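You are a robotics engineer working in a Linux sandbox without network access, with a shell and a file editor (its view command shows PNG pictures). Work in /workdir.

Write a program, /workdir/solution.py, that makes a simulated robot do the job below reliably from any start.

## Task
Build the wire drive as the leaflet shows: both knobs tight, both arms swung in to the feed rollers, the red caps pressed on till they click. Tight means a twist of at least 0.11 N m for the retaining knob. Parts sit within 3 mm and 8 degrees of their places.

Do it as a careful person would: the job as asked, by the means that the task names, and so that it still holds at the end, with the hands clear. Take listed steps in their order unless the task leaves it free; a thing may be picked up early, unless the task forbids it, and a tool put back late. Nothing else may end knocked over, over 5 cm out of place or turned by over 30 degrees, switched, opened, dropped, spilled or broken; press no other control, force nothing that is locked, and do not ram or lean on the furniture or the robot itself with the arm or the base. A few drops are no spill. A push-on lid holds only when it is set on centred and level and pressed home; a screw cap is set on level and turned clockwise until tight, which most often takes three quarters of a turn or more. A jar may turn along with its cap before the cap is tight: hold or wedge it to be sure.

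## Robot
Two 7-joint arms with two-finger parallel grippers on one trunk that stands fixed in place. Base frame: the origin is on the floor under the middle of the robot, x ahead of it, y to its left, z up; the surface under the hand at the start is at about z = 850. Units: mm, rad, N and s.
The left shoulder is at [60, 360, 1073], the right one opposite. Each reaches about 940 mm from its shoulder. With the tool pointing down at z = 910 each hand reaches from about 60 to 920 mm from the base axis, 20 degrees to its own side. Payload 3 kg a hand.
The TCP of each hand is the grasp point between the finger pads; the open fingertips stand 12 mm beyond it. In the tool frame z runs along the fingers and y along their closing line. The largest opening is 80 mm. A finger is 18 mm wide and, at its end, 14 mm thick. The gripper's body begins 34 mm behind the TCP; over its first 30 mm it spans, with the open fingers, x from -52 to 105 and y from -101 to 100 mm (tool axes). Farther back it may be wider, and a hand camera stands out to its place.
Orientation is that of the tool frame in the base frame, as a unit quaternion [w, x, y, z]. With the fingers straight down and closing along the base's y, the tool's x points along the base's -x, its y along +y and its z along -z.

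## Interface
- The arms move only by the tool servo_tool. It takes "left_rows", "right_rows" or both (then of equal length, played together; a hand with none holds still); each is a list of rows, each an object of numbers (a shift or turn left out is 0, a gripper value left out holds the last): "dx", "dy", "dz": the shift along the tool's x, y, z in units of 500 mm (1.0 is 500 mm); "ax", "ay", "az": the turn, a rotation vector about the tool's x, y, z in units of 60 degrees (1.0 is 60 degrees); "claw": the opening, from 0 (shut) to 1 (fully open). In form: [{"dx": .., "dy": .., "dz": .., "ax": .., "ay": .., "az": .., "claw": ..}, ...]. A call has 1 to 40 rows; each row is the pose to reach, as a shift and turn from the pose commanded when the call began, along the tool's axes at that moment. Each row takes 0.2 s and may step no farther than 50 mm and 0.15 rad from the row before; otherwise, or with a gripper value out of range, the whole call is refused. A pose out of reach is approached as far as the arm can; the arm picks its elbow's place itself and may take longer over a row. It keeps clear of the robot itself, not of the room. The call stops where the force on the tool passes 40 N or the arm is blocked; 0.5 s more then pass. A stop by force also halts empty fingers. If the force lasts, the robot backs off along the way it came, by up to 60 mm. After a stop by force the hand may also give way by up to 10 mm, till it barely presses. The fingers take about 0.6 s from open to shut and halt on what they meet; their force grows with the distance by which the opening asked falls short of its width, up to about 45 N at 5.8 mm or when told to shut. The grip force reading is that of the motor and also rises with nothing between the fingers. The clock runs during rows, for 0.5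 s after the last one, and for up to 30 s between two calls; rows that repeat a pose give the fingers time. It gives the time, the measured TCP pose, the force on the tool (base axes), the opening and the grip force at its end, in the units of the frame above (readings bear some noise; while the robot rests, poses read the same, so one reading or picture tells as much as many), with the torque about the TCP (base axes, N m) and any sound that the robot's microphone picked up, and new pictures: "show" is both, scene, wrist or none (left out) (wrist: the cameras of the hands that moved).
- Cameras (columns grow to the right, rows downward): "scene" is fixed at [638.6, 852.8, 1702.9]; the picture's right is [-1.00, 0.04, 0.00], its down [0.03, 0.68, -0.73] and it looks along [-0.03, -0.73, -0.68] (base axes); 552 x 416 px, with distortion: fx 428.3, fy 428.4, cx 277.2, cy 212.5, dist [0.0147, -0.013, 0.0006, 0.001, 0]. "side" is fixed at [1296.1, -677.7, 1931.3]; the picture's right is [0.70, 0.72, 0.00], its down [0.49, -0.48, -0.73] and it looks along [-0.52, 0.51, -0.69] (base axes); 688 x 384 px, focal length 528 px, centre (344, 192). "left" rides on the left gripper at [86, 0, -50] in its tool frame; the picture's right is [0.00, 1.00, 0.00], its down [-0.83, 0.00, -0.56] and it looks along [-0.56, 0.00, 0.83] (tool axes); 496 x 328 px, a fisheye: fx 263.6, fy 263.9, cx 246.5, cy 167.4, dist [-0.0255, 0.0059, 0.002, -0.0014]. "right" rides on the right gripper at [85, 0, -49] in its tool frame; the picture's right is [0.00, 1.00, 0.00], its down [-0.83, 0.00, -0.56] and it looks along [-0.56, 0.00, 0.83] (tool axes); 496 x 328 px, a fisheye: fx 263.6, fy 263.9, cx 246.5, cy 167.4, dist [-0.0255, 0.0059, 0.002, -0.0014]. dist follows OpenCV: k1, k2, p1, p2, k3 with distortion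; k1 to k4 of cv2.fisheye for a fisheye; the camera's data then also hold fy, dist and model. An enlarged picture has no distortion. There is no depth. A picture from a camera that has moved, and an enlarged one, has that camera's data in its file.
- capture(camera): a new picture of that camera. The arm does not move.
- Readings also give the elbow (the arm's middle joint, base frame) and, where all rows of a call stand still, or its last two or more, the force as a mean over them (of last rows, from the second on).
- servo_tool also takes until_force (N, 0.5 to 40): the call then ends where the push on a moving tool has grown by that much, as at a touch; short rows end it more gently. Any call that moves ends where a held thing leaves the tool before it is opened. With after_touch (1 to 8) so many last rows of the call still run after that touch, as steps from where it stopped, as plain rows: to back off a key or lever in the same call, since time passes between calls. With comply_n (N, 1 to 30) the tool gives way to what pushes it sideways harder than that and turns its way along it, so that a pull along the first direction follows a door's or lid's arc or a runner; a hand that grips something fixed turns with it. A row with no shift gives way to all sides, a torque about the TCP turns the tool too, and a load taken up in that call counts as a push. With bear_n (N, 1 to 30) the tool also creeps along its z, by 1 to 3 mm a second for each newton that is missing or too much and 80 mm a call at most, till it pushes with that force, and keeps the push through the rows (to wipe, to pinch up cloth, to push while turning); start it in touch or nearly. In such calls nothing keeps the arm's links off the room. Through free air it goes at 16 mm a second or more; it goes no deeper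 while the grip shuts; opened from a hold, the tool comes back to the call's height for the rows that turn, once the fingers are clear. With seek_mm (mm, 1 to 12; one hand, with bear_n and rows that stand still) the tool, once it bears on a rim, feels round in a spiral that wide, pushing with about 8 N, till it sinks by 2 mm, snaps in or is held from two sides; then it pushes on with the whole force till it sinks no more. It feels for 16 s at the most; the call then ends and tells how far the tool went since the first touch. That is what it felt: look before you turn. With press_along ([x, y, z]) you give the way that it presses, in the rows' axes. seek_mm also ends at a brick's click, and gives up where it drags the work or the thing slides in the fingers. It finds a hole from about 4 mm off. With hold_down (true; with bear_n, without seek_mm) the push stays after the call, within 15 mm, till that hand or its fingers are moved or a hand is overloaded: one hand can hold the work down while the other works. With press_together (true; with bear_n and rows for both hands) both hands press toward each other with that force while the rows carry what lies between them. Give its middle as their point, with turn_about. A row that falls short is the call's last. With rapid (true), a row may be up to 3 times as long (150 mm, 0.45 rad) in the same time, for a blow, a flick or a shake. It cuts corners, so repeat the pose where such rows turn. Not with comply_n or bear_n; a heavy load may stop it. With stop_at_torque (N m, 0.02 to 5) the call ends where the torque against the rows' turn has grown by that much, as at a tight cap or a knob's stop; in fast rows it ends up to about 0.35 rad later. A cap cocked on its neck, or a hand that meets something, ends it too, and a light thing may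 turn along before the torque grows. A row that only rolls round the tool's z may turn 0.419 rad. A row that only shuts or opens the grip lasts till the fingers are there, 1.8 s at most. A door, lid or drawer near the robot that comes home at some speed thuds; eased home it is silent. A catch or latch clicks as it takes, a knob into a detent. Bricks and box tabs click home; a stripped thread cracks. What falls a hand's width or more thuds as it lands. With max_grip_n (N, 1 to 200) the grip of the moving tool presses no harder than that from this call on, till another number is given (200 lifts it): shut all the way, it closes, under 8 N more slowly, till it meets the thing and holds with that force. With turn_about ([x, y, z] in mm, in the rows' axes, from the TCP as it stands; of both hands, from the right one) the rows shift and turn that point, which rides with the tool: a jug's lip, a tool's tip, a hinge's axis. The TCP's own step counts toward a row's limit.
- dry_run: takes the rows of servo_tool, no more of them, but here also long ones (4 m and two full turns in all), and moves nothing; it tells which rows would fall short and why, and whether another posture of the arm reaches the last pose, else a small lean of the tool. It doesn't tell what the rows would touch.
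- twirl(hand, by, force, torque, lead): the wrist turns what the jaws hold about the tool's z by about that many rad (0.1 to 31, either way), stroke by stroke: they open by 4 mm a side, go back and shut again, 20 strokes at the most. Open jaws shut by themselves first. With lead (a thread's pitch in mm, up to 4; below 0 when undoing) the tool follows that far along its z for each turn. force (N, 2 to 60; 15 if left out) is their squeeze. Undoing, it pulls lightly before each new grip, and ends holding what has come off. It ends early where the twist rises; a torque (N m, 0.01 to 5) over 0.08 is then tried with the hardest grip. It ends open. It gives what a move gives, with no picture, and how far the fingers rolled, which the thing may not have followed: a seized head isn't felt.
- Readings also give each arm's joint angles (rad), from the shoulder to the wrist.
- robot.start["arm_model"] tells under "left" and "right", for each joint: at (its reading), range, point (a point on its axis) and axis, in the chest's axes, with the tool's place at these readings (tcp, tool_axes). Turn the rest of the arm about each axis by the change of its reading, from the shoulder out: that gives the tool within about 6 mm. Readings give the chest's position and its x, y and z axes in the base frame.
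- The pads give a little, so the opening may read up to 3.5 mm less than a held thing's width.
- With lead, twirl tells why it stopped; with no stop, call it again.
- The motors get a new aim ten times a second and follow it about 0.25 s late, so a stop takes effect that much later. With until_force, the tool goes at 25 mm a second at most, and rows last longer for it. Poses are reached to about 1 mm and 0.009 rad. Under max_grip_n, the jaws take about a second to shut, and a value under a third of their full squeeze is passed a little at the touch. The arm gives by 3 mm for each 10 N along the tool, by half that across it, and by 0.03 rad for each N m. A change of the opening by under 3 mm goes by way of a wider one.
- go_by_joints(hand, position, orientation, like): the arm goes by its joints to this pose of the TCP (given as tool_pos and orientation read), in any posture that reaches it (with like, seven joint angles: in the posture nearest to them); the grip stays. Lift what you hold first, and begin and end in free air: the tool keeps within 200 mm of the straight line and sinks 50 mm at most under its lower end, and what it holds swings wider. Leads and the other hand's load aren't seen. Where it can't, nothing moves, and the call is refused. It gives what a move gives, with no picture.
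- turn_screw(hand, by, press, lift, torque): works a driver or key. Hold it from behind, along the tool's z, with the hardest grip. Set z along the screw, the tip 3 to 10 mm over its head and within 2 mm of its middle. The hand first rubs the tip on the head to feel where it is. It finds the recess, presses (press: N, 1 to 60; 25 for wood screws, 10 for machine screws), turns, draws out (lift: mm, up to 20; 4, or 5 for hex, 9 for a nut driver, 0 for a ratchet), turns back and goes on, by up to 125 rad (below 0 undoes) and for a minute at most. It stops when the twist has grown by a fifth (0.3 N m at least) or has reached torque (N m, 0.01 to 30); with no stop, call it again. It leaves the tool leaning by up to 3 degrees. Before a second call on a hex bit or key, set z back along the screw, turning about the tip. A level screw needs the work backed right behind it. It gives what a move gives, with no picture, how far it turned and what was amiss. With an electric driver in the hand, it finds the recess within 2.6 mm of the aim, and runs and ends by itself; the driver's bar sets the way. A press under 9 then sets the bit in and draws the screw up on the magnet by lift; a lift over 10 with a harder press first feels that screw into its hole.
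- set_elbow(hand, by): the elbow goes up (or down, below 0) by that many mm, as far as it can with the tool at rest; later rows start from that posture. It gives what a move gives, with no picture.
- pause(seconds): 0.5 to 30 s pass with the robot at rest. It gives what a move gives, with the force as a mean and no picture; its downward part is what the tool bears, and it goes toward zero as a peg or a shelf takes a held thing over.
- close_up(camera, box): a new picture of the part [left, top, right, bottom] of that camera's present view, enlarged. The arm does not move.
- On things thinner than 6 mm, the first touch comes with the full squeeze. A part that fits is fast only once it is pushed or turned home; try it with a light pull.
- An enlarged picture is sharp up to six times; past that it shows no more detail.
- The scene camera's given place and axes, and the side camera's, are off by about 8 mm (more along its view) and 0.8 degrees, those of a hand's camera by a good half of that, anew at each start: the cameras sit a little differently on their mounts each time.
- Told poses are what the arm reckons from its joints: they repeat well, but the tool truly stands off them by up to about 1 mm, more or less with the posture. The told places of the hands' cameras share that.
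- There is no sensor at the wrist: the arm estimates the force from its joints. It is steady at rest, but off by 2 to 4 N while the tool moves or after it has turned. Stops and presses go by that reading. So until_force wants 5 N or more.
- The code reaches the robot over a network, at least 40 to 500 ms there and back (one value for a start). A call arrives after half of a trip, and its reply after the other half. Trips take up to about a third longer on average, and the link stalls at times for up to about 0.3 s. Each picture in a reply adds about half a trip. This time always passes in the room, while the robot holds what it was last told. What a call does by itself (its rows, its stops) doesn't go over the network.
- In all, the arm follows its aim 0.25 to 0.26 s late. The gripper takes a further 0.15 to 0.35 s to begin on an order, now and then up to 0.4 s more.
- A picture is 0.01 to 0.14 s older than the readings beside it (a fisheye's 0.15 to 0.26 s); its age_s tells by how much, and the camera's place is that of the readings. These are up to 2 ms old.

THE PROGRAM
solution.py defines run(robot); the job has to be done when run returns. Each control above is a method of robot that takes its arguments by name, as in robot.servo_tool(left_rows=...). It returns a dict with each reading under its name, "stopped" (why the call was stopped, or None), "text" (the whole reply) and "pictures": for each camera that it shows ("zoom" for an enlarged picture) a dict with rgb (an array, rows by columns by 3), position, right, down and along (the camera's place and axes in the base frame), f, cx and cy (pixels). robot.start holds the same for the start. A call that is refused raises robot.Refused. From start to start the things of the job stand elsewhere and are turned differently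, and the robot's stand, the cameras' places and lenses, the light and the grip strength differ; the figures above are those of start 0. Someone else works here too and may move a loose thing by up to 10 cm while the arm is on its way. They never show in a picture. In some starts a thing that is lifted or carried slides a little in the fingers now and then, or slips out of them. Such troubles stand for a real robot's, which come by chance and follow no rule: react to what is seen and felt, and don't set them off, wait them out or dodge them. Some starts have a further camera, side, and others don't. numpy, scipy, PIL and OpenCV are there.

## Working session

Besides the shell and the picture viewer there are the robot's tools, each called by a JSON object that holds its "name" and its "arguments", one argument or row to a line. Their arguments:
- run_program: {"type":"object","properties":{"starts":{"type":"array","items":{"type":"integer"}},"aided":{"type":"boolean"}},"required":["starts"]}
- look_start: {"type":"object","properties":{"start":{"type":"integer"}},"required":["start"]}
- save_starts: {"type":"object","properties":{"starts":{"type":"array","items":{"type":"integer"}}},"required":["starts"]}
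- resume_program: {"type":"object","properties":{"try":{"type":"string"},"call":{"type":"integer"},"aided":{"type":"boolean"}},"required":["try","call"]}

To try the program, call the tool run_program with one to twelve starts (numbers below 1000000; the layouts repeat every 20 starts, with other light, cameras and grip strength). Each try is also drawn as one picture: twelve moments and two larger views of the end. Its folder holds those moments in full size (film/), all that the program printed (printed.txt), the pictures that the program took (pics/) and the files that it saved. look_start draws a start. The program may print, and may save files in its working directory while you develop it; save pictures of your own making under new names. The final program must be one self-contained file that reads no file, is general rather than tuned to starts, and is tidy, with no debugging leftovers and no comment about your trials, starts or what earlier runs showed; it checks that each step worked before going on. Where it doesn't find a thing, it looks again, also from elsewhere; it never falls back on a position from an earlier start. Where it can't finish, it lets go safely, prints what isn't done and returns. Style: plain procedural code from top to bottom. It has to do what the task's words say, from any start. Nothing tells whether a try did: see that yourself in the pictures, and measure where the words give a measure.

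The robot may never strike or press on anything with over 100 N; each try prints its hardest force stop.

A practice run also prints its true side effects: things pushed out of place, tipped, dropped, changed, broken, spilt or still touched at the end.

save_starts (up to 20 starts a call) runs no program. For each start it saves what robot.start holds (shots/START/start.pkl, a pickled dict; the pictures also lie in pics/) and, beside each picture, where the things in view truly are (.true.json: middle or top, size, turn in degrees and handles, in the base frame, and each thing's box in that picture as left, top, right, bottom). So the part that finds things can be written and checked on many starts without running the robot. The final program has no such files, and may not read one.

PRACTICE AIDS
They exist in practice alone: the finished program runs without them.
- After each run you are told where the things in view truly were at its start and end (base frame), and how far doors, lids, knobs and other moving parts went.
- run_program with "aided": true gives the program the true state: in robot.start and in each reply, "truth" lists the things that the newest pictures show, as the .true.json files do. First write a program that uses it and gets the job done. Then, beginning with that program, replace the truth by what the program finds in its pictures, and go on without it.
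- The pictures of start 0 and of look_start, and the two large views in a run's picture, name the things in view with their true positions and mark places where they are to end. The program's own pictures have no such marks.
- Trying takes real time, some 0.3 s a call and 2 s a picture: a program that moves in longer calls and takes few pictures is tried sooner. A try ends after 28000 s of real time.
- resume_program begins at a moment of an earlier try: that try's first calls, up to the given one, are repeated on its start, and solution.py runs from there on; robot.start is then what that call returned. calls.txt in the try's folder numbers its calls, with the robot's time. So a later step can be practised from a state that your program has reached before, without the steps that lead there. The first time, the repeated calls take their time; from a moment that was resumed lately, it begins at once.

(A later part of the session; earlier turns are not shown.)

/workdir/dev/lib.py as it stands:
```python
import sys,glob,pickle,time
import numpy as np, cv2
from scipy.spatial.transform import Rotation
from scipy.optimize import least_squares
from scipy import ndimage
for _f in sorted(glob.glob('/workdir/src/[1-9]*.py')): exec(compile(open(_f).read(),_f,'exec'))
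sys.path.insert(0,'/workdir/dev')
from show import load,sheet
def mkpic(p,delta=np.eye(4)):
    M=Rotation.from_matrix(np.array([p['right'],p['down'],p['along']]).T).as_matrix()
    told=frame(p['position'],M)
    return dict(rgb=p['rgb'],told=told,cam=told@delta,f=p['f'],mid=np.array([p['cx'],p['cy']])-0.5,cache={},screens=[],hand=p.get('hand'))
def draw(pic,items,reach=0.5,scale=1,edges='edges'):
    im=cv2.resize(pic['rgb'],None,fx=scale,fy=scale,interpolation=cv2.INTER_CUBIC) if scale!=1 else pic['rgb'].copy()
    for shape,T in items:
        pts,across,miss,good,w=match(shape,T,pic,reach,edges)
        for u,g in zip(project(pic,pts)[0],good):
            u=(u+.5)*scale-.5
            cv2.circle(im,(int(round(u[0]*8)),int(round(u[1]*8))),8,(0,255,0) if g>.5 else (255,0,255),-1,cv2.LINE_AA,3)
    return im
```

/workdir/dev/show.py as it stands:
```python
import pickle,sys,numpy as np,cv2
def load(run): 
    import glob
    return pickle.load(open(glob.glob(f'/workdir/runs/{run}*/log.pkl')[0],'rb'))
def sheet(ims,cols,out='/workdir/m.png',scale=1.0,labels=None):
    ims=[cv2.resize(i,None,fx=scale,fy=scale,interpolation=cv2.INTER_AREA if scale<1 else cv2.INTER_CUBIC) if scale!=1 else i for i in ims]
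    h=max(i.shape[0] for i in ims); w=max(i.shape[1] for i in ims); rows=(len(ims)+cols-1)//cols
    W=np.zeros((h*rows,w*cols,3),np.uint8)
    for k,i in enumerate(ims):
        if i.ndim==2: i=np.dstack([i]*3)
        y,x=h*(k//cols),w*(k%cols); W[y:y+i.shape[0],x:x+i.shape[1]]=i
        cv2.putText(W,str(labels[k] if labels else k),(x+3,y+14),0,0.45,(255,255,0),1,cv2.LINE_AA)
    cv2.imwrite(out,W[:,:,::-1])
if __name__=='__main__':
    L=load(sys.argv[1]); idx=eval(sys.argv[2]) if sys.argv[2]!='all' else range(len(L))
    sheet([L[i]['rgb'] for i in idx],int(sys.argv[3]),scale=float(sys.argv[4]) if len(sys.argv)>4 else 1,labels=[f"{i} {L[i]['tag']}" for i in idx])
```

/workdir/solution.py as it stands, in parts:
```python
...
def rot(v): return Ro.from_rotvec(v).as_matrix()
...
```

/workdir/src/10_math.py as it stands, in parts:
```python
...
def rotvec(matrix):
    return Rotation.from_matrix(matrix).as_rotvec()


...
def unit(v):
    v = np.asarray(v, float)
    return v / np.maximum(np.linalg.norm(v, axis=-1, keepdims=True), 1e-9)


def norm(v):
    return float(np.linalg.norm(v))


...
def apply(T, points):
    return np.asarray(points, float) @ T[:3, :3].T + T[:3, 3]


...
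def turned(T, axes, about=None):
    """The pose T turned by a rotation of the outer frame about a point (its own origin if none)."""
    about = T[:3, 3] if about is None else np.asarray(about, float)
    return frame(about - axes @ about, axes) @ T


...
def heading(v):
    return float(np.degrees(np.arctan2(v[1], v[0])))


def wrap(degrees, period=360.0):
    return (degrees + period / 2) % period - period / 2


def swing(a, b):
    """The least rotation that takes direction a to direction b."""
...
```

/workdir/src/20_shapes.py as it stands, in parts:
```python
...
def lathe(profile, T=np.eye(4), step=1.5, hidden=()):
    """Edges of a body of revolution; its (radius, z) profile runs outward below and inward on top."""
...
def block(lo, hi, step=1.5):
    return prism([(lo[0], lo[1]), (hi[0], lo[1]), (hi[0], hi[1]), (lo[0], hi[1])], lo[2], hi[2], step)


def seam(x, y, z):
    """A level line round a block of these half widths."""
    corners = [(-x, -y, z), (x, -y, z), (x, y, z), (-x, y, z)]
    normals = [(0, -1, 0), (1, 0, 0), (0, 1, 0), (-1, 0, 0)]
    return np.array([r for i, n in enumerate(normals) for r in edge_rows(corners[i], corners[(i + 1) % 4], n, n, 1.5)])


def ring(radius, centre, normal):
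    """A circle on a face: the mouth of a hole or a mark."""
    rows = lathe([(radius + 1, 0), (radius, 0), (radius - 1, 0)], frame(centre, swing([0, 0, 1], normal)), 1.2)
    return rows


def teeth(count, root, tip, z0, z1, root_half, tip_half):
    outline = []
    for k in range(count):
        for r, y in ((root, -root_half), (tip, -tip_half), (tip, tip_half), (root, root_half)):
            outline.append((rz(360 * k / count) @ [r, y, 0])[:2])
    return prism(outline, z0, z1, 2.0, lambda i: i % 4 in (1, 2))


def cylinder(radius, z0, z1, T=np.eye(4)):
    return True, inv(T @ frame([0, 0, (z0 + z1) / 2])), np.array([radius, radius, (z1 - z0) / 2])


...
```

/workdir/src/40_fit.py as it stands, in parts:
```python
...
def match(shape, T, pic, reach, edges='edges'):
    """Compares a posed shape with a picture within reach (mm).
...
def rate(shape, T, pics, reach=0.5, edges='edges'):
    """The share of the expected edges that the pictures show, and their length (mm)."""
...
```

```bash
cd /workdir
cat > src/00_head.py <<'E'
"""Builds the wire drive of the leaflet.

The hand cameras are calibrated on the housing. Each part is then found by its edges, picked up, turned the right
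way up if need be, measured in the fingers, put on its pins and checked. Lengths are in mm, angles in degrees.
"""
import itertools

import cv2
import numpy as np
from scipy import ndimage
from scipy.optimize import least_squares
from scipy.spatial.transform import Rotation


E
cat > src/30_things.py <<'E'
# ---------------------------------------------------------------- the things of the job
# A part's frame has its origin in the middle of its foot, z up. The housing's has it in the middle of the plate's top.

def make_shape(edges, solids, rough=None, **more):
    edges = np.vstack(edges)
    return dict(edges=edges, rough=edges if rough is None else np.vstack(rough), solids=solids, **more)


def stud(x, y, radius, height, bevel):
    return lathe([(radius + 1, 0), (radius, 0), (radius, height - bevel), (radius - bevel, height), (0, height)],
                 frame([x, y, 0]), 1.0, hidden=(1,))


def drum(radius, z0, z1, T=np.eye(4)):
    return lathe([(0, z0), (radius, z0), (radius, z1), (0, z1)], T, 2.0)


def make_housing():
    edges = [block([-69.5, -119.5, -7.3], [69.5, 119.5, -0.7], 12.0), block([-11.8, -111.8, 0], [11.8, -86.2, 26.8], 6.0)]
    rough = [block([-70, -120, -8], [70, 120, 0], 6.0), block([-12, -112, 0], [12, -86, 27], 4.0)]
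    solids = [box([-70, -120, -8], [70, 120, 0]), box([-62, -112, -50], [62, 112, -8]), box([-12, -112, 0], [12, -86, 27]),
              cylinder(17, 60, 96, frame([0, 50, -28], ry(90)))]
    for x, y in itertools.product((-60, 60), (-110, 110)):
        edges.append(lathe([(5, 0), (4.2, 0), (4.2, 0.5), (0, 0.5)], frame([x, y, 0]), 0.8))
        rough.append(ring(4.2, [x, y, 0], [0, 0, 1]))
    for pin in [(-35.9, 0, 5, 18, 1.2), (42, 82, 4, 31, 1.2), (42, -82, 4, 31, 1.2),
                *((x, y, 2.5, 12, 0.9) for x in (-7, 7) for y in (0, 88))]:
        edges.append(stud(*pin))
        solids.append(cylinder(pin[2], 0, pin[3], frame([pin[0], pin[1], 0])))
    for y in (-36, 36):
        T = frame([-19, y, 0])
        edges.append(lathe([(6, 0), (5, 0), (5, 20.6), (4, 21.6), (3.95, 29.5), (3, 30.5), (0, 30.5)], T, 1.0, hidden=(1,)))
        solids += [cylinder(5, 0, 21, T), cylinder(4, 21, 30.5, T)]
    wire = frame([0, 0, 16], rx(-90))
    edges += [lathe([(0, -86), (4, -86), (4, -63), (2, -61), (0, -61)], wire, hidden=(1,)),
              lathe([(0, -134), (10, -134), (10, -112), (0, -112)], wire, hidden=(1, 2))]
    rough += edges[-2:]
    solids += [cylinder(4, -86, -61, wire), cylinder(10, -134, -112, wire)]
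    return make_shape(edges, solids, rough)


def make_guide(x, tube):
    edges = [block([-x + 0.15, -12.85, 0.1], [x - 0.15, 12.85, 29.9]), seam(x, 13, 12.9), ring(1.6, [-x, 0, 16], [-1, 0, 0]),
             *(ring(2.9, [0, y, 0], [0, 0, -1]) for y in (-7, 7))]
    solids = [box([-x, -13, 0], [x, 13, 30])]
    if tube:
        wire = frame([0, 0, 16], ry(90))
        edges.append(lathe([(5, x), (4, x), (4, 26), (2, 28), (0, 28)], wire))
        solids.append(cylinder(4, x, 27, wire))
    else:
        edges.append(ring(1.6, [x, 0, 16], [1, 0, 0]))
    return make_shape(edges, solids, height=30, period=360 if tube else 180, colour='blue' if tube else 'brass')


def make_pinion():
    rest = [lathe([(11, 10), (10, 10), (10, 19.4), (9.4, 20), (5.85, 20), (5.25, 19.4), (5.25, 10)]),
            ring(5.25, [0, 0, 0], [0, 0, -1])]
    return make_shape([teeth(25, 17.25, 20.2, 0, 10, 1.36, 0.64)] + rest, [cylinder(18.4, 0, 10), cylinder(10, 10, 20)],
                      [drum(19, 0, 10)] + rest, height=20, period=360 / 25, radius=20.2, colour='pale')


def make_gear():
    rest = [ring(5.23, [0, 0, 10], [0, 0, 1]), ring(5.23, [0, 0, 0], [0, 0, -1])]
    return make_shape([teeth(28, 19.35, 22.2, 0, 10, 1.35, 0.63)] + rest, [cylinder(20.5, 0, 10)],
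                      [drum(21, 0, 10)] + rest, height=10, period=360 / 28, radius=22.2, two_faced=True, colour='grey')


def wheel(z, T=np.eye(4)):
    return lathe([(0, z), (17.9, z), (18.5, z + 0.6), (18.5, z + 5), (17.5, z + 6), (18.5, z + 7), (18.5, z + 11.4),
                  (17.9, z + 12), (0, z + 12)], T, hidden=(4,))


def make_roller():
    rest = [ring(5.25, [0, 0, 12], [0, 0, 1]), ring(5.25, [0, 0, 0], [0, 0, -1])]
    return make_shape([wheel(0)] + rest, [cylinder(18.4, 0, 12)], [drum(18.4, 0.2, 11.8)] + rest,
                      height=12, period=0, radius=18.5, two_faced=True, colour='grey')


def make_knob():
    edges = lathe([(4.35, 8), (4.35, 0.6), (4.95, 0), (8.4, 0), (9, 0.6), (9, 5), (13.5, 5), (14, 5.5), (14, 10.5), (13.5, 11),
                   (14, 11.5), (14, 17.5), (13.5, 18), (0, 18)], step=1.2, hidden=(9,))
    rough = lathe([(4.6, 8), (4.6, 0), (8.8, 0), (8.8, 5), (13.9, 5), (13.9, 11), (13.9, 18), (0, 18)])
    return make_shape([edges], [cylinder(8.9, 0, 5), cylinder(13.9, 5, 18)], [rough], height=18, period=0, radius=14,
                      colour='grey')


def make_arm():
    end = frame([ARM_LENGTH, 0, 0])
    rest = [lathe([(4.25, 8), (4.25, 0), (10.9, 0), (10.9, 22), (4.25, 22), (4.25, 8)]), block([0, -8.9, 0.1], [ARM_LENGTH, 8.9, 8.4]),
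            lathe([(6, 22), (5, 22), (5, 23.4), (0, 23.4)], end)]
    solids = [cylinder(11, 0, 22), box([0, -9, 0], [ARM_LENGTH, 9, 8.5]), cylinder(18.4, 10, 22, end), cylinder(9, 0, 10, end),
              cylinder(5, 22, 23.5, end)]
    return make_shape([wheel(10, end)] + rest, solids, [drum(18.4, 10, 22, end)] + rest, height=22, period=360, colour='green')


def make_cap():
    edges = lathe([(4.2, 8), (4.2, 0), (9.9, 0), (10, 8.3), (10, 14), (8, 16), (0, 16)], step=1.2)
    return make_shape([edges], [cylinder(9.9, 0, 14.4), cylinder(8.4, 14, 16)], height=16, period=0, radius=10, colour='red')


ARM_LENGTH = 51.45
PLATE_HEIGHT = 50.0
BOARD_SIZE = np.array([200.0, 260.0, 16.0])
HOUSING = make_housing()
BOARD = make_shape([block([-99.5, -129.5, 0], [99.5, 129.5, 15.5], 6.0)], [box([-100, -130, 0], [100, 130, 16])])
SHAPES = {'inlet guide': make_guide(10, True), 'middle guide': make_guide(8, False), 'pinion': make_pinion(),
          'gear': make_gear(), 'roller': make_roller(), 'knob': make_knob(), 'arm': make_arm(), 'cap': make_cap()}


E
cd dev; cat > a.py <<'E'
from geo import *
def calib(pics,H0,tilt=True):
    obs=[]
    for pic in pics:
        T=fit(HOUSING,H0,[pic],[10,8,6,4,3,2],edges='rough'); T=fit(HOUSING,T,[pic],[1.5,1,1,.7,.7,.7])
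        pts,ac,miss,good,w=match(HOUSING,T,pic,.7)
        C=inv(pic['cam']); obs.append((pic,apply(inv(T),pts),apply(C,pts),ac@C[:3,:3].T,miss,np.sqrt(good*w/np.sum(good*w)),T))
    def res(x):
        D=frame(x[:3],rot(x[3:6])); H=frame(H0[:3,3]+x[6:9],rot([*(x[9:11] if tilt else [0,0]),x[11]])); out=[]
        for pic,loc,pc,ac,miss,w,T in obs: out.append(w*(((apply(inv(pic['told']@D)@H,loc)-pc)*ac).sum(1)-miss))
        return np.concatenate(out+[x[:3]*.01,x[3:6]*1,x[9:11]*100])
    r=least_squares(res,np.zeros(12),x_scale=[1]*3+[.005]*3+[1]*3+[.005]*3); x=r.x
    print('mount',x[:3],np.degrees(x[3:6]),'H',H0[:3,3]+x[6:9],np.degrees(x[9:]),'rms',np.sqrt(2*r.cost/len(obs)).round(2))
    D=frame(x[:3],rot(x[3:6]))
    print('    ',*[((o[0]['told']@D@inv(o[0]['cam'])@o[6])[:3,3]-H0[:3,3]-x[6:9]) for o in obs],[round(rate(HOUSING,o[6],[o[0]])[0],2) for o in obs])
    return obs
L=load('004'); calib([mkpic(p) for p in L[::4]],frame([562,17,900]))
for run in ('006_start21','006_start26','006_start31','006_start32'):
    L=load(run); H=[t for t in L[-1]['things'] if 'housing' in t['name']][0]['centre']
    for h in('left','right'):
        o=calib([mkpic(p) for p in L if p['tag']=='H' and p['hand']==h],frame([H[0]-13,H[1]+7,900]))
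sheet([draw(a[0],[(HOUSING,a[6])]) for a in o],4)
E
python3 a.py
```

```text
Traceback (most recent call last):
  File "/workdir/dev/a.py", line 1, in <module>
    from geo import *
  File "/workdir/dev/geo.py", line 1, in <module>
    from lib import *
  File "/workdir/dev/lib.py", line 6, in <module>
    for _f in sorted(glob.glob('/workdir/src/[1-9]*.py')): exec(compile(open(_f).read(),_f,'exec'))
                                                           ~~~~^^^^^^^^^^^^^^^^^^^^^^^^^^^^^^^^^^^^
  File "/workdir/src/30_things.py", line 104, in <module>
    HOUSING = make_housing()
  File "/workdir/src/30_things.py", line 23, in make_housing
    for x, y in itertools.product((-60, 60), (-110, 110)):
                ^^^^^^^^^
NameError: name 'itertools' is not defined. Did you forget to import 'itertools'?
```

```bash
cd /workdir/dev; sed -i "s/src\/\[1-9\]\*.py/src\/[0-9]*.py/" lib.py; python3 a.py
```

```text
mount [ 2.61  1.14 -0.25] [ 0.36  0.41 -0.24] H [562.25  17.5  899.91] [0.   0.05 0.1 ] rms 0.4
     [ 0.02  0.04 -0.86] [-0.02  0.09  0.14] [ 0.04  0.45 -0.05] [-0.52 -0.27  0.21] [-0.22 -0.32  0.78] [ 0.37 -0.21  0.38] [ 0.26 -0.01  0.2 ] [0.69, 0.54, 0.44, 0.63, 0.62, 0.65, 0.49]
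mount [ 1.62  4.01 -0.63] [ 0.93 -0.46 -0.38] H [561.64 -82.44 898.3 ] [-0.01 -0.    0.03] rms 0.3
     [0.17 0.69 0.85] [-0.07 -0.12  0.03] [-0.02 -0.07 -0.04] [ 0.06 -0.05 -0.17] [0.61, 0.57, 0.67, 0.68]
mount [-2.06 -4.23  6.49] [-0.62 -1.19  0.69] H [562.12 -83.31 896.59] [ 0.01 -0.07 -0.72] rms 0.47
     [ 0.13  0.12 -0.3 ] [ 0.3  -0.16 -0.56] [-0.16 -0.38 -0.59] [-0.43  0.43  0.64] [0.73, 0.56, 0.7, 0.7]
mount [-2.61 -6.28  3.73] [-0.    1.1  -1.99] H [664.07  20.29 884.33] [-0.03 -0.06  2.16] rms 0.53
     [-0.17 -2.03 -2.02] [-0.33  0.1   0.58] [-0.27 -0.74 -0.93] [0.23 0.4  0.14] [0.32, 0.53, 0.66, 0.67]
mount [  3.43   4.38 -16.34] [ 0.06 -0.28 -1.28] H [661.6   19.43 910.6 ] [ 0.05 -0.07  1.26] rms 0.55
     [-0.07 -0.85  0.8 ] [-0.38  0.71  0.65] [-0.5   0.07 -0.43] [ 0.53  0.28 -0.58] [0.6, 0.54, 0.7, 0.69]
mount [ 0.48  3.54 -5.67] [-0.08 -0.04 -0.04] H [660.77 -83.89 902.64] [-0.02 -0.01 -0.4 ] rms 0.29
     [0.01 0.47 0.7 ] [-0.11 -0.11  0.12] [-0.04  0.02 -0.23] [ 0.08 -0.21  0.04] [0.58, 0.55, 0.63, 0.65]
mount [-1.44 -3.95 -3.3 ] [-0.1  -0.35 -0.17] H [661.63 -83.44 901.38] [-0.01 -0.02  0.3 ] rms 0.38
     [-0.02 -0.51  0.58] [-0.24  0.7   0.32] [ 0.1   0.09 -0.49] [ 0.03 -0.21 -0.19] [0.54, 0.51, 0.64, 0.67]
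mount [-3.27  6.49  2.12] [0.52 0.07 0.35] H [661.75 116.84 900.3 ] [-0.1   0.02 -0.18] rms 0.5
     [-0.12  1.43  0.72] [-0.32 -0.26  0.11] [ 0.21 -0.2   0.51] [0.28 0.33 0.09] [0.62, 0.59, 0.65, 0.69]
mount [6.23 2.28 2.25] [-0.28  0.97 -0.63] H [663.63 122.84 901.62] [ 0.08 -0.01  0.6 ] rms 0.56
     [-0.01 -1.9   1.8 ] [-0.07  0.45 -0.29] [-0.49 -0.24 -0.04] [ 0.55 -0.09  0.48] [0.52, 0.59, 0.63, 0.62]
```

```bash
cd /workdir; cat > src/50_robot.py <<'E'
# ---------------------------------------------------------------- the robot

DOWN = np.diag([-1.0, 1.0, -1.0])
SIDE = {'left': 1, 'right': -1}
OTHER = {'left': 'right', 'right': 'left'}
bot = {}


class Trouble(Exception):
    """A step did not work out; the caller may look again and retry."""


def camera_frame(picture):
    axes = np.array([picture['right'], picture['down'], picture['along']], float).T
    return frame(picture['position'], Rotation.from_matrix(axes).as_matrix())


def connect(robot):
    bot.update(robot=robot, reading=robot.start, lens={}, mount={}, error={})
    for hand in SIDE:
        bot['lens'][hand] = robot.start['pictures'][hand]
        bot['mount'][hand] = inv(tool(hand)) @ camera_frame(robot.start['pictures'][hand])
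        bot['error'][hand] = np.eye(4)


def call(name, **arguments):
    try:
        reply = getattr(bot['robot'], name)(**arguments)
    except bot['robot'].Refused as refusal:
        raise Trouble(f'{name} was refused: {refusal}')
    if 'left_tool_pos' in reply:
        bot['reading'] = reply
    return reply


def tool(hand):
    w, x, y, z = bot['reading'][hand + '_orientation']
    return frame(bot['reading'][hand + '_tool_pos'], Rotation.from_quat([x, y, z, w]).as_matrix())


def gap(hand):
    return bot['reading'][hand + '_finger_gap']


def force(hand):
    return np.array(bot['reading'][hand + '_contact_force'])


def joints(hand):
    return np.array(bot['reading'][hand + '_joint angles'])


def shoulder(hand):
    return np.add(bot['reading']['chest position'], bot['robot'].start['arm_model'][hand]['point'][0])


def forward(hand, angles):
    """The tool's pose at these joint angles, and each joint's axis and place."""
    model = bot['robot'].start['arm_model'][hand]
    R, t = np.eye(3), np.array(bot['reading']['chest position'], float)
    axes, places = [], []
    for axis, point, turn in zip(np.array(model['axis']), np.array(model['point']), angles - model['at']):
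        axes.append(R @ axis)
        places.append(R @ point + t)
        R = R @ rot(axis * turn)
        t = places[-1] - R @ point
    return frame(R @ model['tcp'] + t, R @ np.array(model['tool_axes']).T), np.array(axes), np.array(places)


def solve(hand, goal):
    """Joint angles with the elbow up that put the tool at goal with room to spare, or None."""
    low, high = np.array(bot['robot'].start['arm_model'][hand]['range']).T
    low, high = low + [0.1, 0.1, 0.1, 0.5, 0.1, 0.15, 0.12], high - 0.12
    if norm(goal[:3, 3] - 207 * goal[:3, 2] - shoulder(hand)) > 810:
        return None
    angles = np.array([0, 0, 0, 1.8, 0, 1.3, 0.0])
    for step in range(30):
        T, axes, places = forward(hand, angles)
        if step < 3:
            level = goal[:3, 0] @ swing(T[:3, 2], goal[:3, 2]) @ T[:3, :2]
            angles[6] += np.arctan2(level[1], level[0]) * np.sign(axes[6] @ T[:3, 2])
            T, axes, places = forward(hand, angles)
        miss = np.r_[goal[:3, 3] - T[:3, 3], 300 * cv2.Rodrigues(goal[:3, :3] @ T[:3, :3].T)[0].ravel()]
        if norm(miss) < 1.5:
            middle = (low[6] + high[6]) / 2
            angles[6] = middle + wrap(angles[6] - middle, 2 * np.pi)
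            return angles if low[6] < angles[6] < high[6] else None
        J = np.vstack([np.cross(axes, T[:3, 3] - places).T, 300 * axes.T]) * [1, 1, 0.5, 1, 1, 1, 1]
        change = J.T @ np.linalg.solve(J @ J.T + 400 * np.eye(6), miss * min(1, 250 / norm(miss)))
        angles += change * [1, 1, 0.5, 1, 1, 1, 1]
        angles[:6] = np.clip(angles[:6], low[:6], high[:6])
    return None


def split_turn(hand, goal):
    """The lean (a rotation vector) and the roll about the tool (rad) that lead to goal within the wrist's range."""
    now = tool(hand)[:3, :3]
    lean = swing(now[:, 2], goal[:3, 2])
    level = goal[:3, 0] @ lean @ now[:, :2]
    roll = np.arctan2(level[1], level[0])
    angles = solve(hand, goal) if abs(roll) > 0.8 else None
    if angles is not None:
        wanted = (angles[6] - joints(hand)[6]) * np.sign(forward(hand, angles)[1][6] @ goal[:3, 2])
        roll = wanted + wrap(roll - wanted, 2 * np.pi)
    return rotvec(lean), roll


def path(hand, goal, speed):
    """Poses, one for each row, on a straight line to goal; speed is in mm a second."""
    start = tool(hand)
    lean, roll = split_turn(hand, goal)
    shift = goal[:3, 3] - start[:3, 3]
    count = int(np.ceil(max(norm(shift) / (0.2 * speed), np.hypot(norm(lean), roll) / min(0.135, speed / 500), 1)))
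    steps = np.ones(count) if count < 2 else np.r_[0.5, np.ones(count - 1), 0.45, 0.15]
    return [frame(start[:3, 3] + s * shift, rot(s * lean) @ start[:3, :3] @ rot([0, 0, s * roll]))
            for s in np.cumsum(steps) / steps.sum()]


def play(hand, poses, opening=None, **options):
    """Takes the tool through poses, in as many calls as that needs; ends at a stop."""
    for first in range(0, len(poses), 22 if len(poses) > 26 else 26):
        back, rows = inv(tool(hand)), []
        for pose in poses[first:first + (22 if len(poses) > 26 else 26)]:
            step = back @ pose
            numbers = np.r_[step[:3, 3] / 500, rotvec(step[:3, :3]) / np.radians(60)]
            rows.append(dict(zip(('dx', 'dy', 'dz', 'ax', 'ay', 'az'), map(float, numbers))))
            if opening is not None:
                rows[-1]['claw'] = float(np.clip(opening / 80, 0, 1))
        reply = call('servo_tool', **{hand + '_rows': rows}, **options)
        if reply['stopped']:
            break
    return reply


def go(hand, goal, speed=220, opening=None, **options):
    """A straight move through free air, with time at its end to come to rest."""
    reply = play(hand, path(hand, goal, speed) + [goal], opening, **options)
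    miss = inv(goal) @ tool(hand)
    if reply['stopped'] or norm(miss[:3, 3]) > 6 or norm(rotvec(miss[:3, :3])) > 0.07:
        raise Trouble(f'the {hand} hand did not get there: {reply["stopped"] or "it fell short"}')
    return reply


def camera(hand):
    return tool(hand) @ bot['mount'][hand] @ bot['error'][hand]


def aimed(hand, point, away, yaw, tilt, above=5.0):
    """The tool's pose, turned by yaw and tilted by tilt, whose camera has point that far away and so many degrees
    above the middle of its picture. With a tilt of 34 the camera looks straight down."""
    axes = rz(yaw) @ ry(tilt) @ DOWN
    mount = bot['mount'][hand]
    ray = axes @ mount[:3, :3] @ rx(above)[:, 2]
    return frame(np.asarray(point, float) - away * ray - axes @ mount[:3, 3], axes)


def zoom(hand, point, radius):
    """An enlarged picture of a ball of that radius (mm) about a point."""
    lens = bot['lens'][hand]
    v = apply(inv(camera(hand)), point)
    off = np.arctan2(np.hypot(v[0], v[1]), v[2])
    bent = off * (1 + np.polyval(list(lens['dist'])[::-1] + [0], off ** 2))
    middle = lens['f'] * bent * unit(v[:2]) + [lens['cx'], lens['cy']]
    half = max(lens['f'] * np.arctan(radius / norm(v)), 20)
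    size = np.array(lens['rgb'].shape[1::-1])
    corners = np.r_[np.clip(middle - half, 0, size - 30), np.clip(middle + half, 30, size)]
    picture = call('close_up', camera=hand, box=[int(round(c)) for c in corners])['pictures']['zoom']
    told = camera_frame(picture)
    return dict(rgb=np.asarray(picture['rgb']), told=told, cam=told @ bot['error'][hand], f=picture['f'],
                mid=np.array([picture['cx'], picture['cy']]) - 0.5, cache={}, screens=[], hand=hand)


E
cat > dev/hooks.py <<'E'
# ---- development hooks (not part of the final program)
import pickle, time, traceback
LOG=[]; TRUTH=[]; T0=time.time()
np.set_printoptions(precision=2,suppress=True,linewidth=200)
_call=call
def call(name,**k):
    r=_call(name,**k)
    for t in r.get('truth') or []:
        if 'size' in t and 'centre' in t and not any(u['name']==t['name'] and norm(np.subtract(u['centre'],t['centre']))<3 for u in TRUTH): TRUTH.append(t)
    bot['truth']=r.get('truth'); bot['calls']=bot.get('calls',0)+1
    return r
_zoom=zoom
def zoom(hand,point,radius,*a,**k):
    p=_zoom(hand,point,radius,*a,**k); p.update(tag=bot.get('tag',''),truth=bot['truth'],tool=tool(hand),gap=gap(hand),point=np.array(point),radius=radius,call=bot['calls'])
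    LOG.append(p); return p
def save(**more):
    pickle.dump([{k:({} if k=='cache' else v) for k,v in p.items()} for p in LOG]+[dict(things=TRUTH,start=bot['robot'].start,mount=bot['mount'],error=bot['error'],tag='end',**more)],open('log.pkl','wb'))
E
cat > dev/build.py <<'E'
import sys,glob
parts=sorted(glob.glob('/workdir/src/[0-9]*.py'))+['/workdir/dev/'+a for a in sys.argv[1:]]
s=''.join(open(p).read() for p in parts).rstrip()+'\n'
compile(s,'solution.py','exec'); open('/workdir/solution.py','w').write(s); print(len(s.splitlines()),'lines')
E
cat > dev/t_calib.py <<'E'
def run(robot):
    connect(robot)
    go('right',frame([420,-380,1180],DOWN))
    go('left',aimed('left',[610,15,900],380,0,12)); bot['tag']='first'; zoom('left',[610,15,900],230)
    H=[t for t in TRUTH if 'housing' in t['name']][0]['centre']; H=np.array([H[0]-13,H[1]+7,900.])
    for h in SIDE:
        s=SIDE[h]; az=heading(H-shoulder(h)); bot['tag']='H'
        for yaw,tilt,lean,d in [(90,5,0,235),(90,5,25,235),(0,-18,0,220),(0,10,0,235),(-90,5,0,235),(-90,5,25,235),(-180,5,0,235),(-180,34,0,235)]:
            T=aimed(h,H,d,az+s*yaw,tilt); T=turned(T,rz(az)@ry(-lean)@rz(-az),H)
            q=solve(h,T)
            if q is None: print(h,'no',yaw,tilt,lean); continue
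            try: go(h,T)
            except Trouble as e: print(e)
            p=zoom(h,H,140); p['view']=(yaw,tilt,lean)
            print(h,yaw,tilt,lean,'miss',tool(h)[:3,3]-T[:3,3],'pic',(p['told']@inv(bot['mount'][h]))[:3,3]-tool(h)[:3,3],q,joints(h))
        go(h,frame([420,380*s,1180],DOWN))
    print(call('dry_run',left_rows=[dict(dx=-1.0),dict(dx=-.2,az=2.9)])['text'])
    save()
E
python3 dev/build.py hooks.py t_calib.py
```

```text
641 lines
```

{"name": "run_program", "arguments": {
  "starts": [26,32],
  "aided": true
}}

```text
start 26: the program ran to its end; ended at 67 s after 40 calls; force stops 0; side effects: none; picture: runs/007_start26/film.png
truly, at the start (base frame, mm): middle wire guide middle [503.0, -240.0, 863.0], turned -103.0 degrees; inlet wire guide middle [536.0, 145.0, 865.0], turned -145.0 degrees; drive pinion middle [543.0, 1.0, 860.0], turned -97.0 degrees; gear wheel middle [562.0, 226.0, 869.0], turned 83.0 degrees; feed roller middle [643.0, -409.0, 865.0], turned 105.0 degrees; pressure arm middle [634.0, 398.0, 878.0], turned -116.0 degrees; gear wheel middle [768.0, 327.0, 871.0], turned -48.0 degrees; feed roller middle [549.0, -147.0, 856.0], turned -57.0 degrees; pressure arm middle [661.0, -240.0, 878.0], turned 142.0 degrees; retaining knob middle [613.0, -161.0, 859.0], turned 31.0 degrees; pivot cap middle [768.0, 232.0, 858.0], turned 117.0 degrees; retaining knob middle [712.0, -439.0, 859.0], turned 28.0 degrees; pivot cap middle [725.0, -314.0, 874.0], turned 159.0 degrees; gear board middle [676.0, 339.0, 858.0], turned -86.0 degrees; wire drive housing middle [675.0, 10.0, 890.0], turned -90.0 degrees; roller board middle [675.0, -295.0, 858.0], turned -90.0 degrees
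truly, at the end (base frame, mm): middle wire guide middle [503.0, -240.0, 863.0], turned -103.0 degrees; inlet wire guide middle [536.0, 145.0, 865.0], turned -145.0 degrees; drive pinion middle [543.0, 1.0, 860.0], turned -97.0 degrees; gear wheel middle [562.0, 226.0, 869.0], turned 83.0 degrees; feed roller middle [643.0, -409.0, 865.0], turned 105.0 degrees; pressure arm middle [634.0, 398.0, 878.0], turned -116.0 degrees; gear wheel middle [768.0, 327.0, 871.0], turned -48.0 degrees; feed roller middle [549.0, -147.0, 856.0], turned -57.0 degrees; pressure arm middle [661.0, -240.0, 878.0], turned 142.0 degrees; retaining knob middle [613.0, -161.0, 859.0], turned 31.0 degrees; pivot cap middle [768.0, 232.0, 858.0], turned 117.0 degrees; retaining knob middle [712.0, -439.0, 859.0], turned 28.0 degrees; pivot cap middle [725.0, -314.0, 874.0], turned 159.0 degrees; emergency stop knob middle [440.0, 633.0, 932.0], slid to 0.0 (shut 0.0, open 7.0); gear board middle [676.0, 339.0, 858.0], turned -86.0 degrees; roller board middle [675.0, -295.0, 858.0], turned -90.0 degrees
truly, parts that move: emergency stop knob slides from 0 (shut) to 7 (open) mm: 0 at the start, 0 to 0 on the way, 0 at the end
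ft 90 5 0 miss [ 0.39 -1.06  0.03] pic [ 0.6   0.55 -0.05] [0.43 0.47 0.1  1.46 0.04 1.21 1.57] [0.44 0.47 0.1  1.46 0.05 1.21 1.56]
left 90 5 25 miss [ 0.28  0.25 -0.14] pic [0.23 0.33 0.27] [0.43 0.1  0.11 2.17 0.16 0.43 1.44] [0.41 0.1  0.13 2.17 0.15 0.43 1.44]
left 0 -18 0 miss [-0.26 -0.26 -0.34] pic [-0.18 -0.2   0.04] [ 0.41  0.15  0.11  2.09 -0.03  0.58  0.02] [ 0.31  0.16  0.22  2.09 -0.06  0.59  0.04]
left 0 10 0 miss [-0.34  0.27  0.22] pic [-0.12  0.08 -0.17] [ 0.45  0.61  0.11  1.2  -0.06  1.51  0.03] [ 0.38  0.61  0.2   1.2  -0.11  1.51  0.06]
left -90 5 0 miss [ 0.31 -0.24  0.53] pic [-0.68  0.36 -0.11] [ 0.44  0.46  0.1   1.47 -0.14  1.22 -1.51] [ 0.2   0.5   0.41  1.45 -0.3   1.24 -1.43]
left -90 5 25 miss [-0.18  0.42 -0.34] pic [-0.81  0.18 -0.22] [ 0.38  0.1   0.12  2.17 -0.21  0.44 -1.4 ] [ 0.08  0.11  0.42  2.17 -0.29  0.45 -1.35]
left -180 5 0 miss [-0.54 -0.61  0.03] pic [-0.21  0.68 -0.23] [ 0.43  0.46  0.1   1.49 -0.05  1.1  -3.11] [ 0.03  0.54  0.63  1.48 -0.34  1.14 -2.96]
left -180 34 0 miss [0.28 0.3  0.15] pic [-0.03  0.56 -0.21] [ 0.4   0.09  0.11  2.26 -0.03  0.19 -3.12] [-0.2   0.13  0.7   2.25 -0.25  0.2  -2.96]
right 90 5 0 miss [ 1.61 -0.01  0.68] pic [-0.42 -0.53 -0.29] [0.47 0.53 0.11 1.36 0.03 1.25 1.57] [ 0.31  0.55  0.33  1.35 -0.09  1.26  1.64]
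right 90 5 25 miss [-0.06 -0.15  0.33] pic [-0.57 -0.17 -0.42] [0.46 0.15 0.12 2.11 0.14 0.45 1.45] [0.2  0.16 0.38 2.11 0.06 0.45 1.51]
right 0 -18 0 miss [-0.01  0.06 -0.51] pic [ 0.35 -0.65  0.09] [ 0.45  0.2   0.12  2.03 -0.04  0.6   0.02] [ 0.08  0.23  0.49  2.03 -0.17  0.6   0.12]
right 0 10 0 miss [-0.43 -0.48 -0.05] pic [ 0.78  0.14 -0.06] [ 0.49  0.69  0.11  1.06 -0.07  1.57  0.03] [ 0.3   0.73  0.43  1.05 -0.27  1.59  0.12]
right -90 5 0 miss [0.59 0.11 0.48] pic [ 0.83  0.83 -0.14] [ 0.48  0.54  0.11  1.35 -0.15  1.26 -1.51] [ 0.08  0.64  0.69  1.32 -0.48  1.34 -1.34]
right -90 5 25 miss [ 0.36 -0.35  0.34] pic [ 0.56  0.8  -0.01] [ 0.42  0.15  0.12  2.11 -0.22  0.46 -1.4 ] [-0.2   0.21  0.76  2.09 -0.46  0.5  -1.24]
right -180 5 0 miss [-0.61  0.89 -1.12] pic [-0.07  1.27  0.1 ] [ 0.48  0.53  0.11  1.38 -0.06  1.15 -3.11] [-0.09  0.73  0.94  1.36 -0.62  1.26 -2.84]
right -180 34 0 miss [-0.02 -0.2   0.85] pic [-0.34  1.08  0.08] [ 0.44  0.14  0.11  2.2  -0.05  0.21 -3.1 ] [-0.53  0.31  1.08  2.15 -0.71  0.31 -2.63]
left hand would fall short: row 1, 2 (row 1: the arm is stretched; short by 126.0 mm and 0.0 rad; another posture of the arm reaches the last pose)

start 32: the program ran to its end; ended at 72 s after 38 calls; force stops 0; side effects: none; picture: runs/007_start32/film.png
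truly, at the start (base frame, mm): middle wire guide middle [640.0, -326.0, 858.0], turned 22.0 degrees; inlet wire guide middle [644.0, 308.0, 868.0], turned 101.0 degrees; drive pinion middle [712.0, 290.0, 860.0], turned -86.0 degrees; gear wheel middle [705.0, 537.0, 855.0], turned 100.0 degrees; feed roller middle [560.0, -89.0, 868.0], turned 138.0 degrees; pressure arm middle [673.0, 414.0, 878.0], turned 75.0 degrees; gear wheel middle [580.0, 523.0, 866.0], turned 104.0 degrees; feed roller middle [547.0, 53.0, 856.0], turned -138.0 degrees; pressure arm middle [760.0, -177.0, 878.0], turned 80.0 degrees; retaining knob middle [704.0, -50.0, 859.0], turned 144.0 degrees; pivot cap middle [769.0, 317.0, 874.0], turned -54.0 degrees; retaining knob middle [601.0, -175.0, 875.0], turned 25.0 degrees; pivot cap middle [739.0, -249.0, 874.0], turned 59.0 degrees; roller board middle [675.0, -195.0, 858.0], turned -90.0 degrees; steel test strip middle [630.0, -440.0, 853.0], turned -87.0 degrees; gear board middle [675.0, 415.0, 858.0], turned -90.0 degrees
truly, at the end (base frame, mm): middle wire guide middle [640.0, -326.0, 858.0], turned 22.0 degrees; inlet wire guide middle [644.0, 308.0, 868.0], turned 101.0 degrees; drive pinion middle [712.0, 290.0, 860.0], turned -86.0 degrees; gear wheel middle [705.0, 537.0, 855.0], turned 100.0 degrees; feed roller middle [560.0, -89.0, 868.0], turned 138.0 degrees; pressure arm middle [673.0, 414.0, 878.0], turned 75.0 degrees; gear wheel middle [580.0, 523.0, 866.0], turned 104.0 degrees; feed roller middle [547.0, 53.0, 856.0], turned -138.0 degrees; pressure arm middle [760.0, -177.0, 878.0], turned 80.0 degrees; retaining knob middle [704.0, -50.0, 859.0], turned 144.0 degrees; pivot cap middle [769.0, 317.0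, 874.0], turned -54.0 degrees; retaining knob middle [601.0, -175.0, 875.0], turned 25.0 degrees; pivot cap middle [739.0, -249.0, 874.0], turned 59.0 degrees; steel test strip middle [630.0, -440.0, 853.0], turned -87.0 degrees; gear board middle [675.0, 415.0, 858.0], turned -90.0 degrees; emergency stop knob middle [440.0, 733.0, 932.0], slid to 0.0 (shut 0.0, open 7.0)
truly, parts that move: emergency stop knob slides from 0 (shut) to 7 (open) mm: 0 at the start, 0 to 0 on the way, 0 at the end
left 90 5 0 miss [ 0.8  -1.   -0.36] pic [ 0.27  0.43 -0.04] [0.31 0.32 0.08 1.68 0.07 1.14 1.55] [0.26 0.33 0.15 1.67 0.05 1.15 1.56]
left 90 5 25 miss [-0.26  0.35  0.28] pic [0.49 0.43 0.14] [ 0.32 -0.02  0.09  2.33  0.2   0.4   1.41] [ 0.24 -0.02  0.17  2.33  0.19  0.4   1.42]
left 0 -18 0 miss [-0.07 -0.41 -0.14] pic [0.14 0.07 0.34] [ 0.3   0.03  0.09  2.25 -0.01  0.54  0.  ] [ 0.22  0.03  0.16  2.25 -0.01  0.54  0.  ]
left 0 10 0 miss [0.31 0.03 0.07] pic [ 0.09 -0.12 -0.16] [ 0.32  0.43  0.08  1.47 -0.03  1.41  0.02] [ 0.26  0.44  0.16  1.46 -0.06  1.42  0.04]
left -90 5 0 miss [-0.1  -0.6  -0.06] pic [-0.56  0.26  0.2 ] [ 0.32  0.32  0.08  1.68 -0.12  1.15 -1.51] [ 0.09  0.34  0.34  1.67 -0.22  1.16 -1.45]
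left -90 5 25 miss [0.   1.16 0.21] pic [-0.64 -0.31 -0.2 ] [ 0.25 -0.02  0.11  2.33 -0.2   0.4  -1.41] [ 0.03 -0.02  0.33  2.33 -0.19  0.39 -1.42]
left -180 5 0 miss [ 0.1  -0.8  -0.76] pic [-0.24  0.69  0.34] [ 0.32  0.32  0.08  1.71 -0.03  1.03 -3.12] [-0.01  0.35  0.45  1.7  -0.17  1.05 -3.03]
left -180 34 0 miss [-0.47  0.33 -0.1 ] pic [0.05 0.82 0.09] [ 0.28 -0.02  0.11  2.41  0.01  0.16 -3.15] [-0.09 -0.03  0.48  2.41  0.07  0.16 -3.2 ]
right 90 5 0 miss [-0.14 -0.07  0.5 ] pic [ 0.28 -0.01  0.09] [ 0.6   0.83  0.13  0.86 -0.01  1.45  1.59] [ 0.52  0.85  0.3   0.85 -0.14  1.46  1.64]
right 90 5 25 miss [ 0.43 -0.58  0.38] pic [-0.07  0.18 -0.06] [0.56 0.31 0.13 1.88 0.09 0.51 1.49] [ 0.34  0.33  0.37  1.88 -0.05  0.52  1.58]
right 0 -18 0 miss [-0.27  0.67 -0.04] pic [ 0.26 -0.16 -0.22] [ 0.55  0.37  0.13  1.79 -0.07  0.68  0.05] [ 0.18  0.42  0.55  1.77 -0.33  0.71  0.2 ]
right no 0 10 0
right -90 5 0 miss [-0.06 -0.23 -0.2 ] pic [0.42 0.35 0.19] [ 0.61  0.83  0.14  0.86 -0.19  1.46 -1.52] [ 0.37  0.92  0.66  0.84 -0.59  1.53 -1.4 ]
right -90 5 25 miss [-0.19 -0.15 -0.19] pic [0.56 0.13 0.14] [ 0.54  0.31  0.12  1.88 -0.23  0.52 -1.4 ] [-0.06  0.43  0.79  1.85 -0.66  0.62 -1.13]
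right -180 5 0 miss [0.73 0.34 0.5 ] pic [0.24 0.5  0.22] [ 0.6   0.81  0.13  0.92 -0.1   1.33 -3.11] [ 0.26  0.98  0.9   0.86 -0.73  1.46 -2.92]
right -180 34 0 miss [-0.67 -0.23  0.14] pic [ 0.04  0.57 -0.03] [ 0.56  0.29  0.11  1.98 -0.09  0.28 -3.08] [-0.29  0.55  1.03  1.91 -0.95  0.46 -2.51]
left hand would fall short: row 1, 2 (row 1: the arm is stretched; short by 126.0 mm and 0.0 rad; another posture of the arm reaches the last pose)
```

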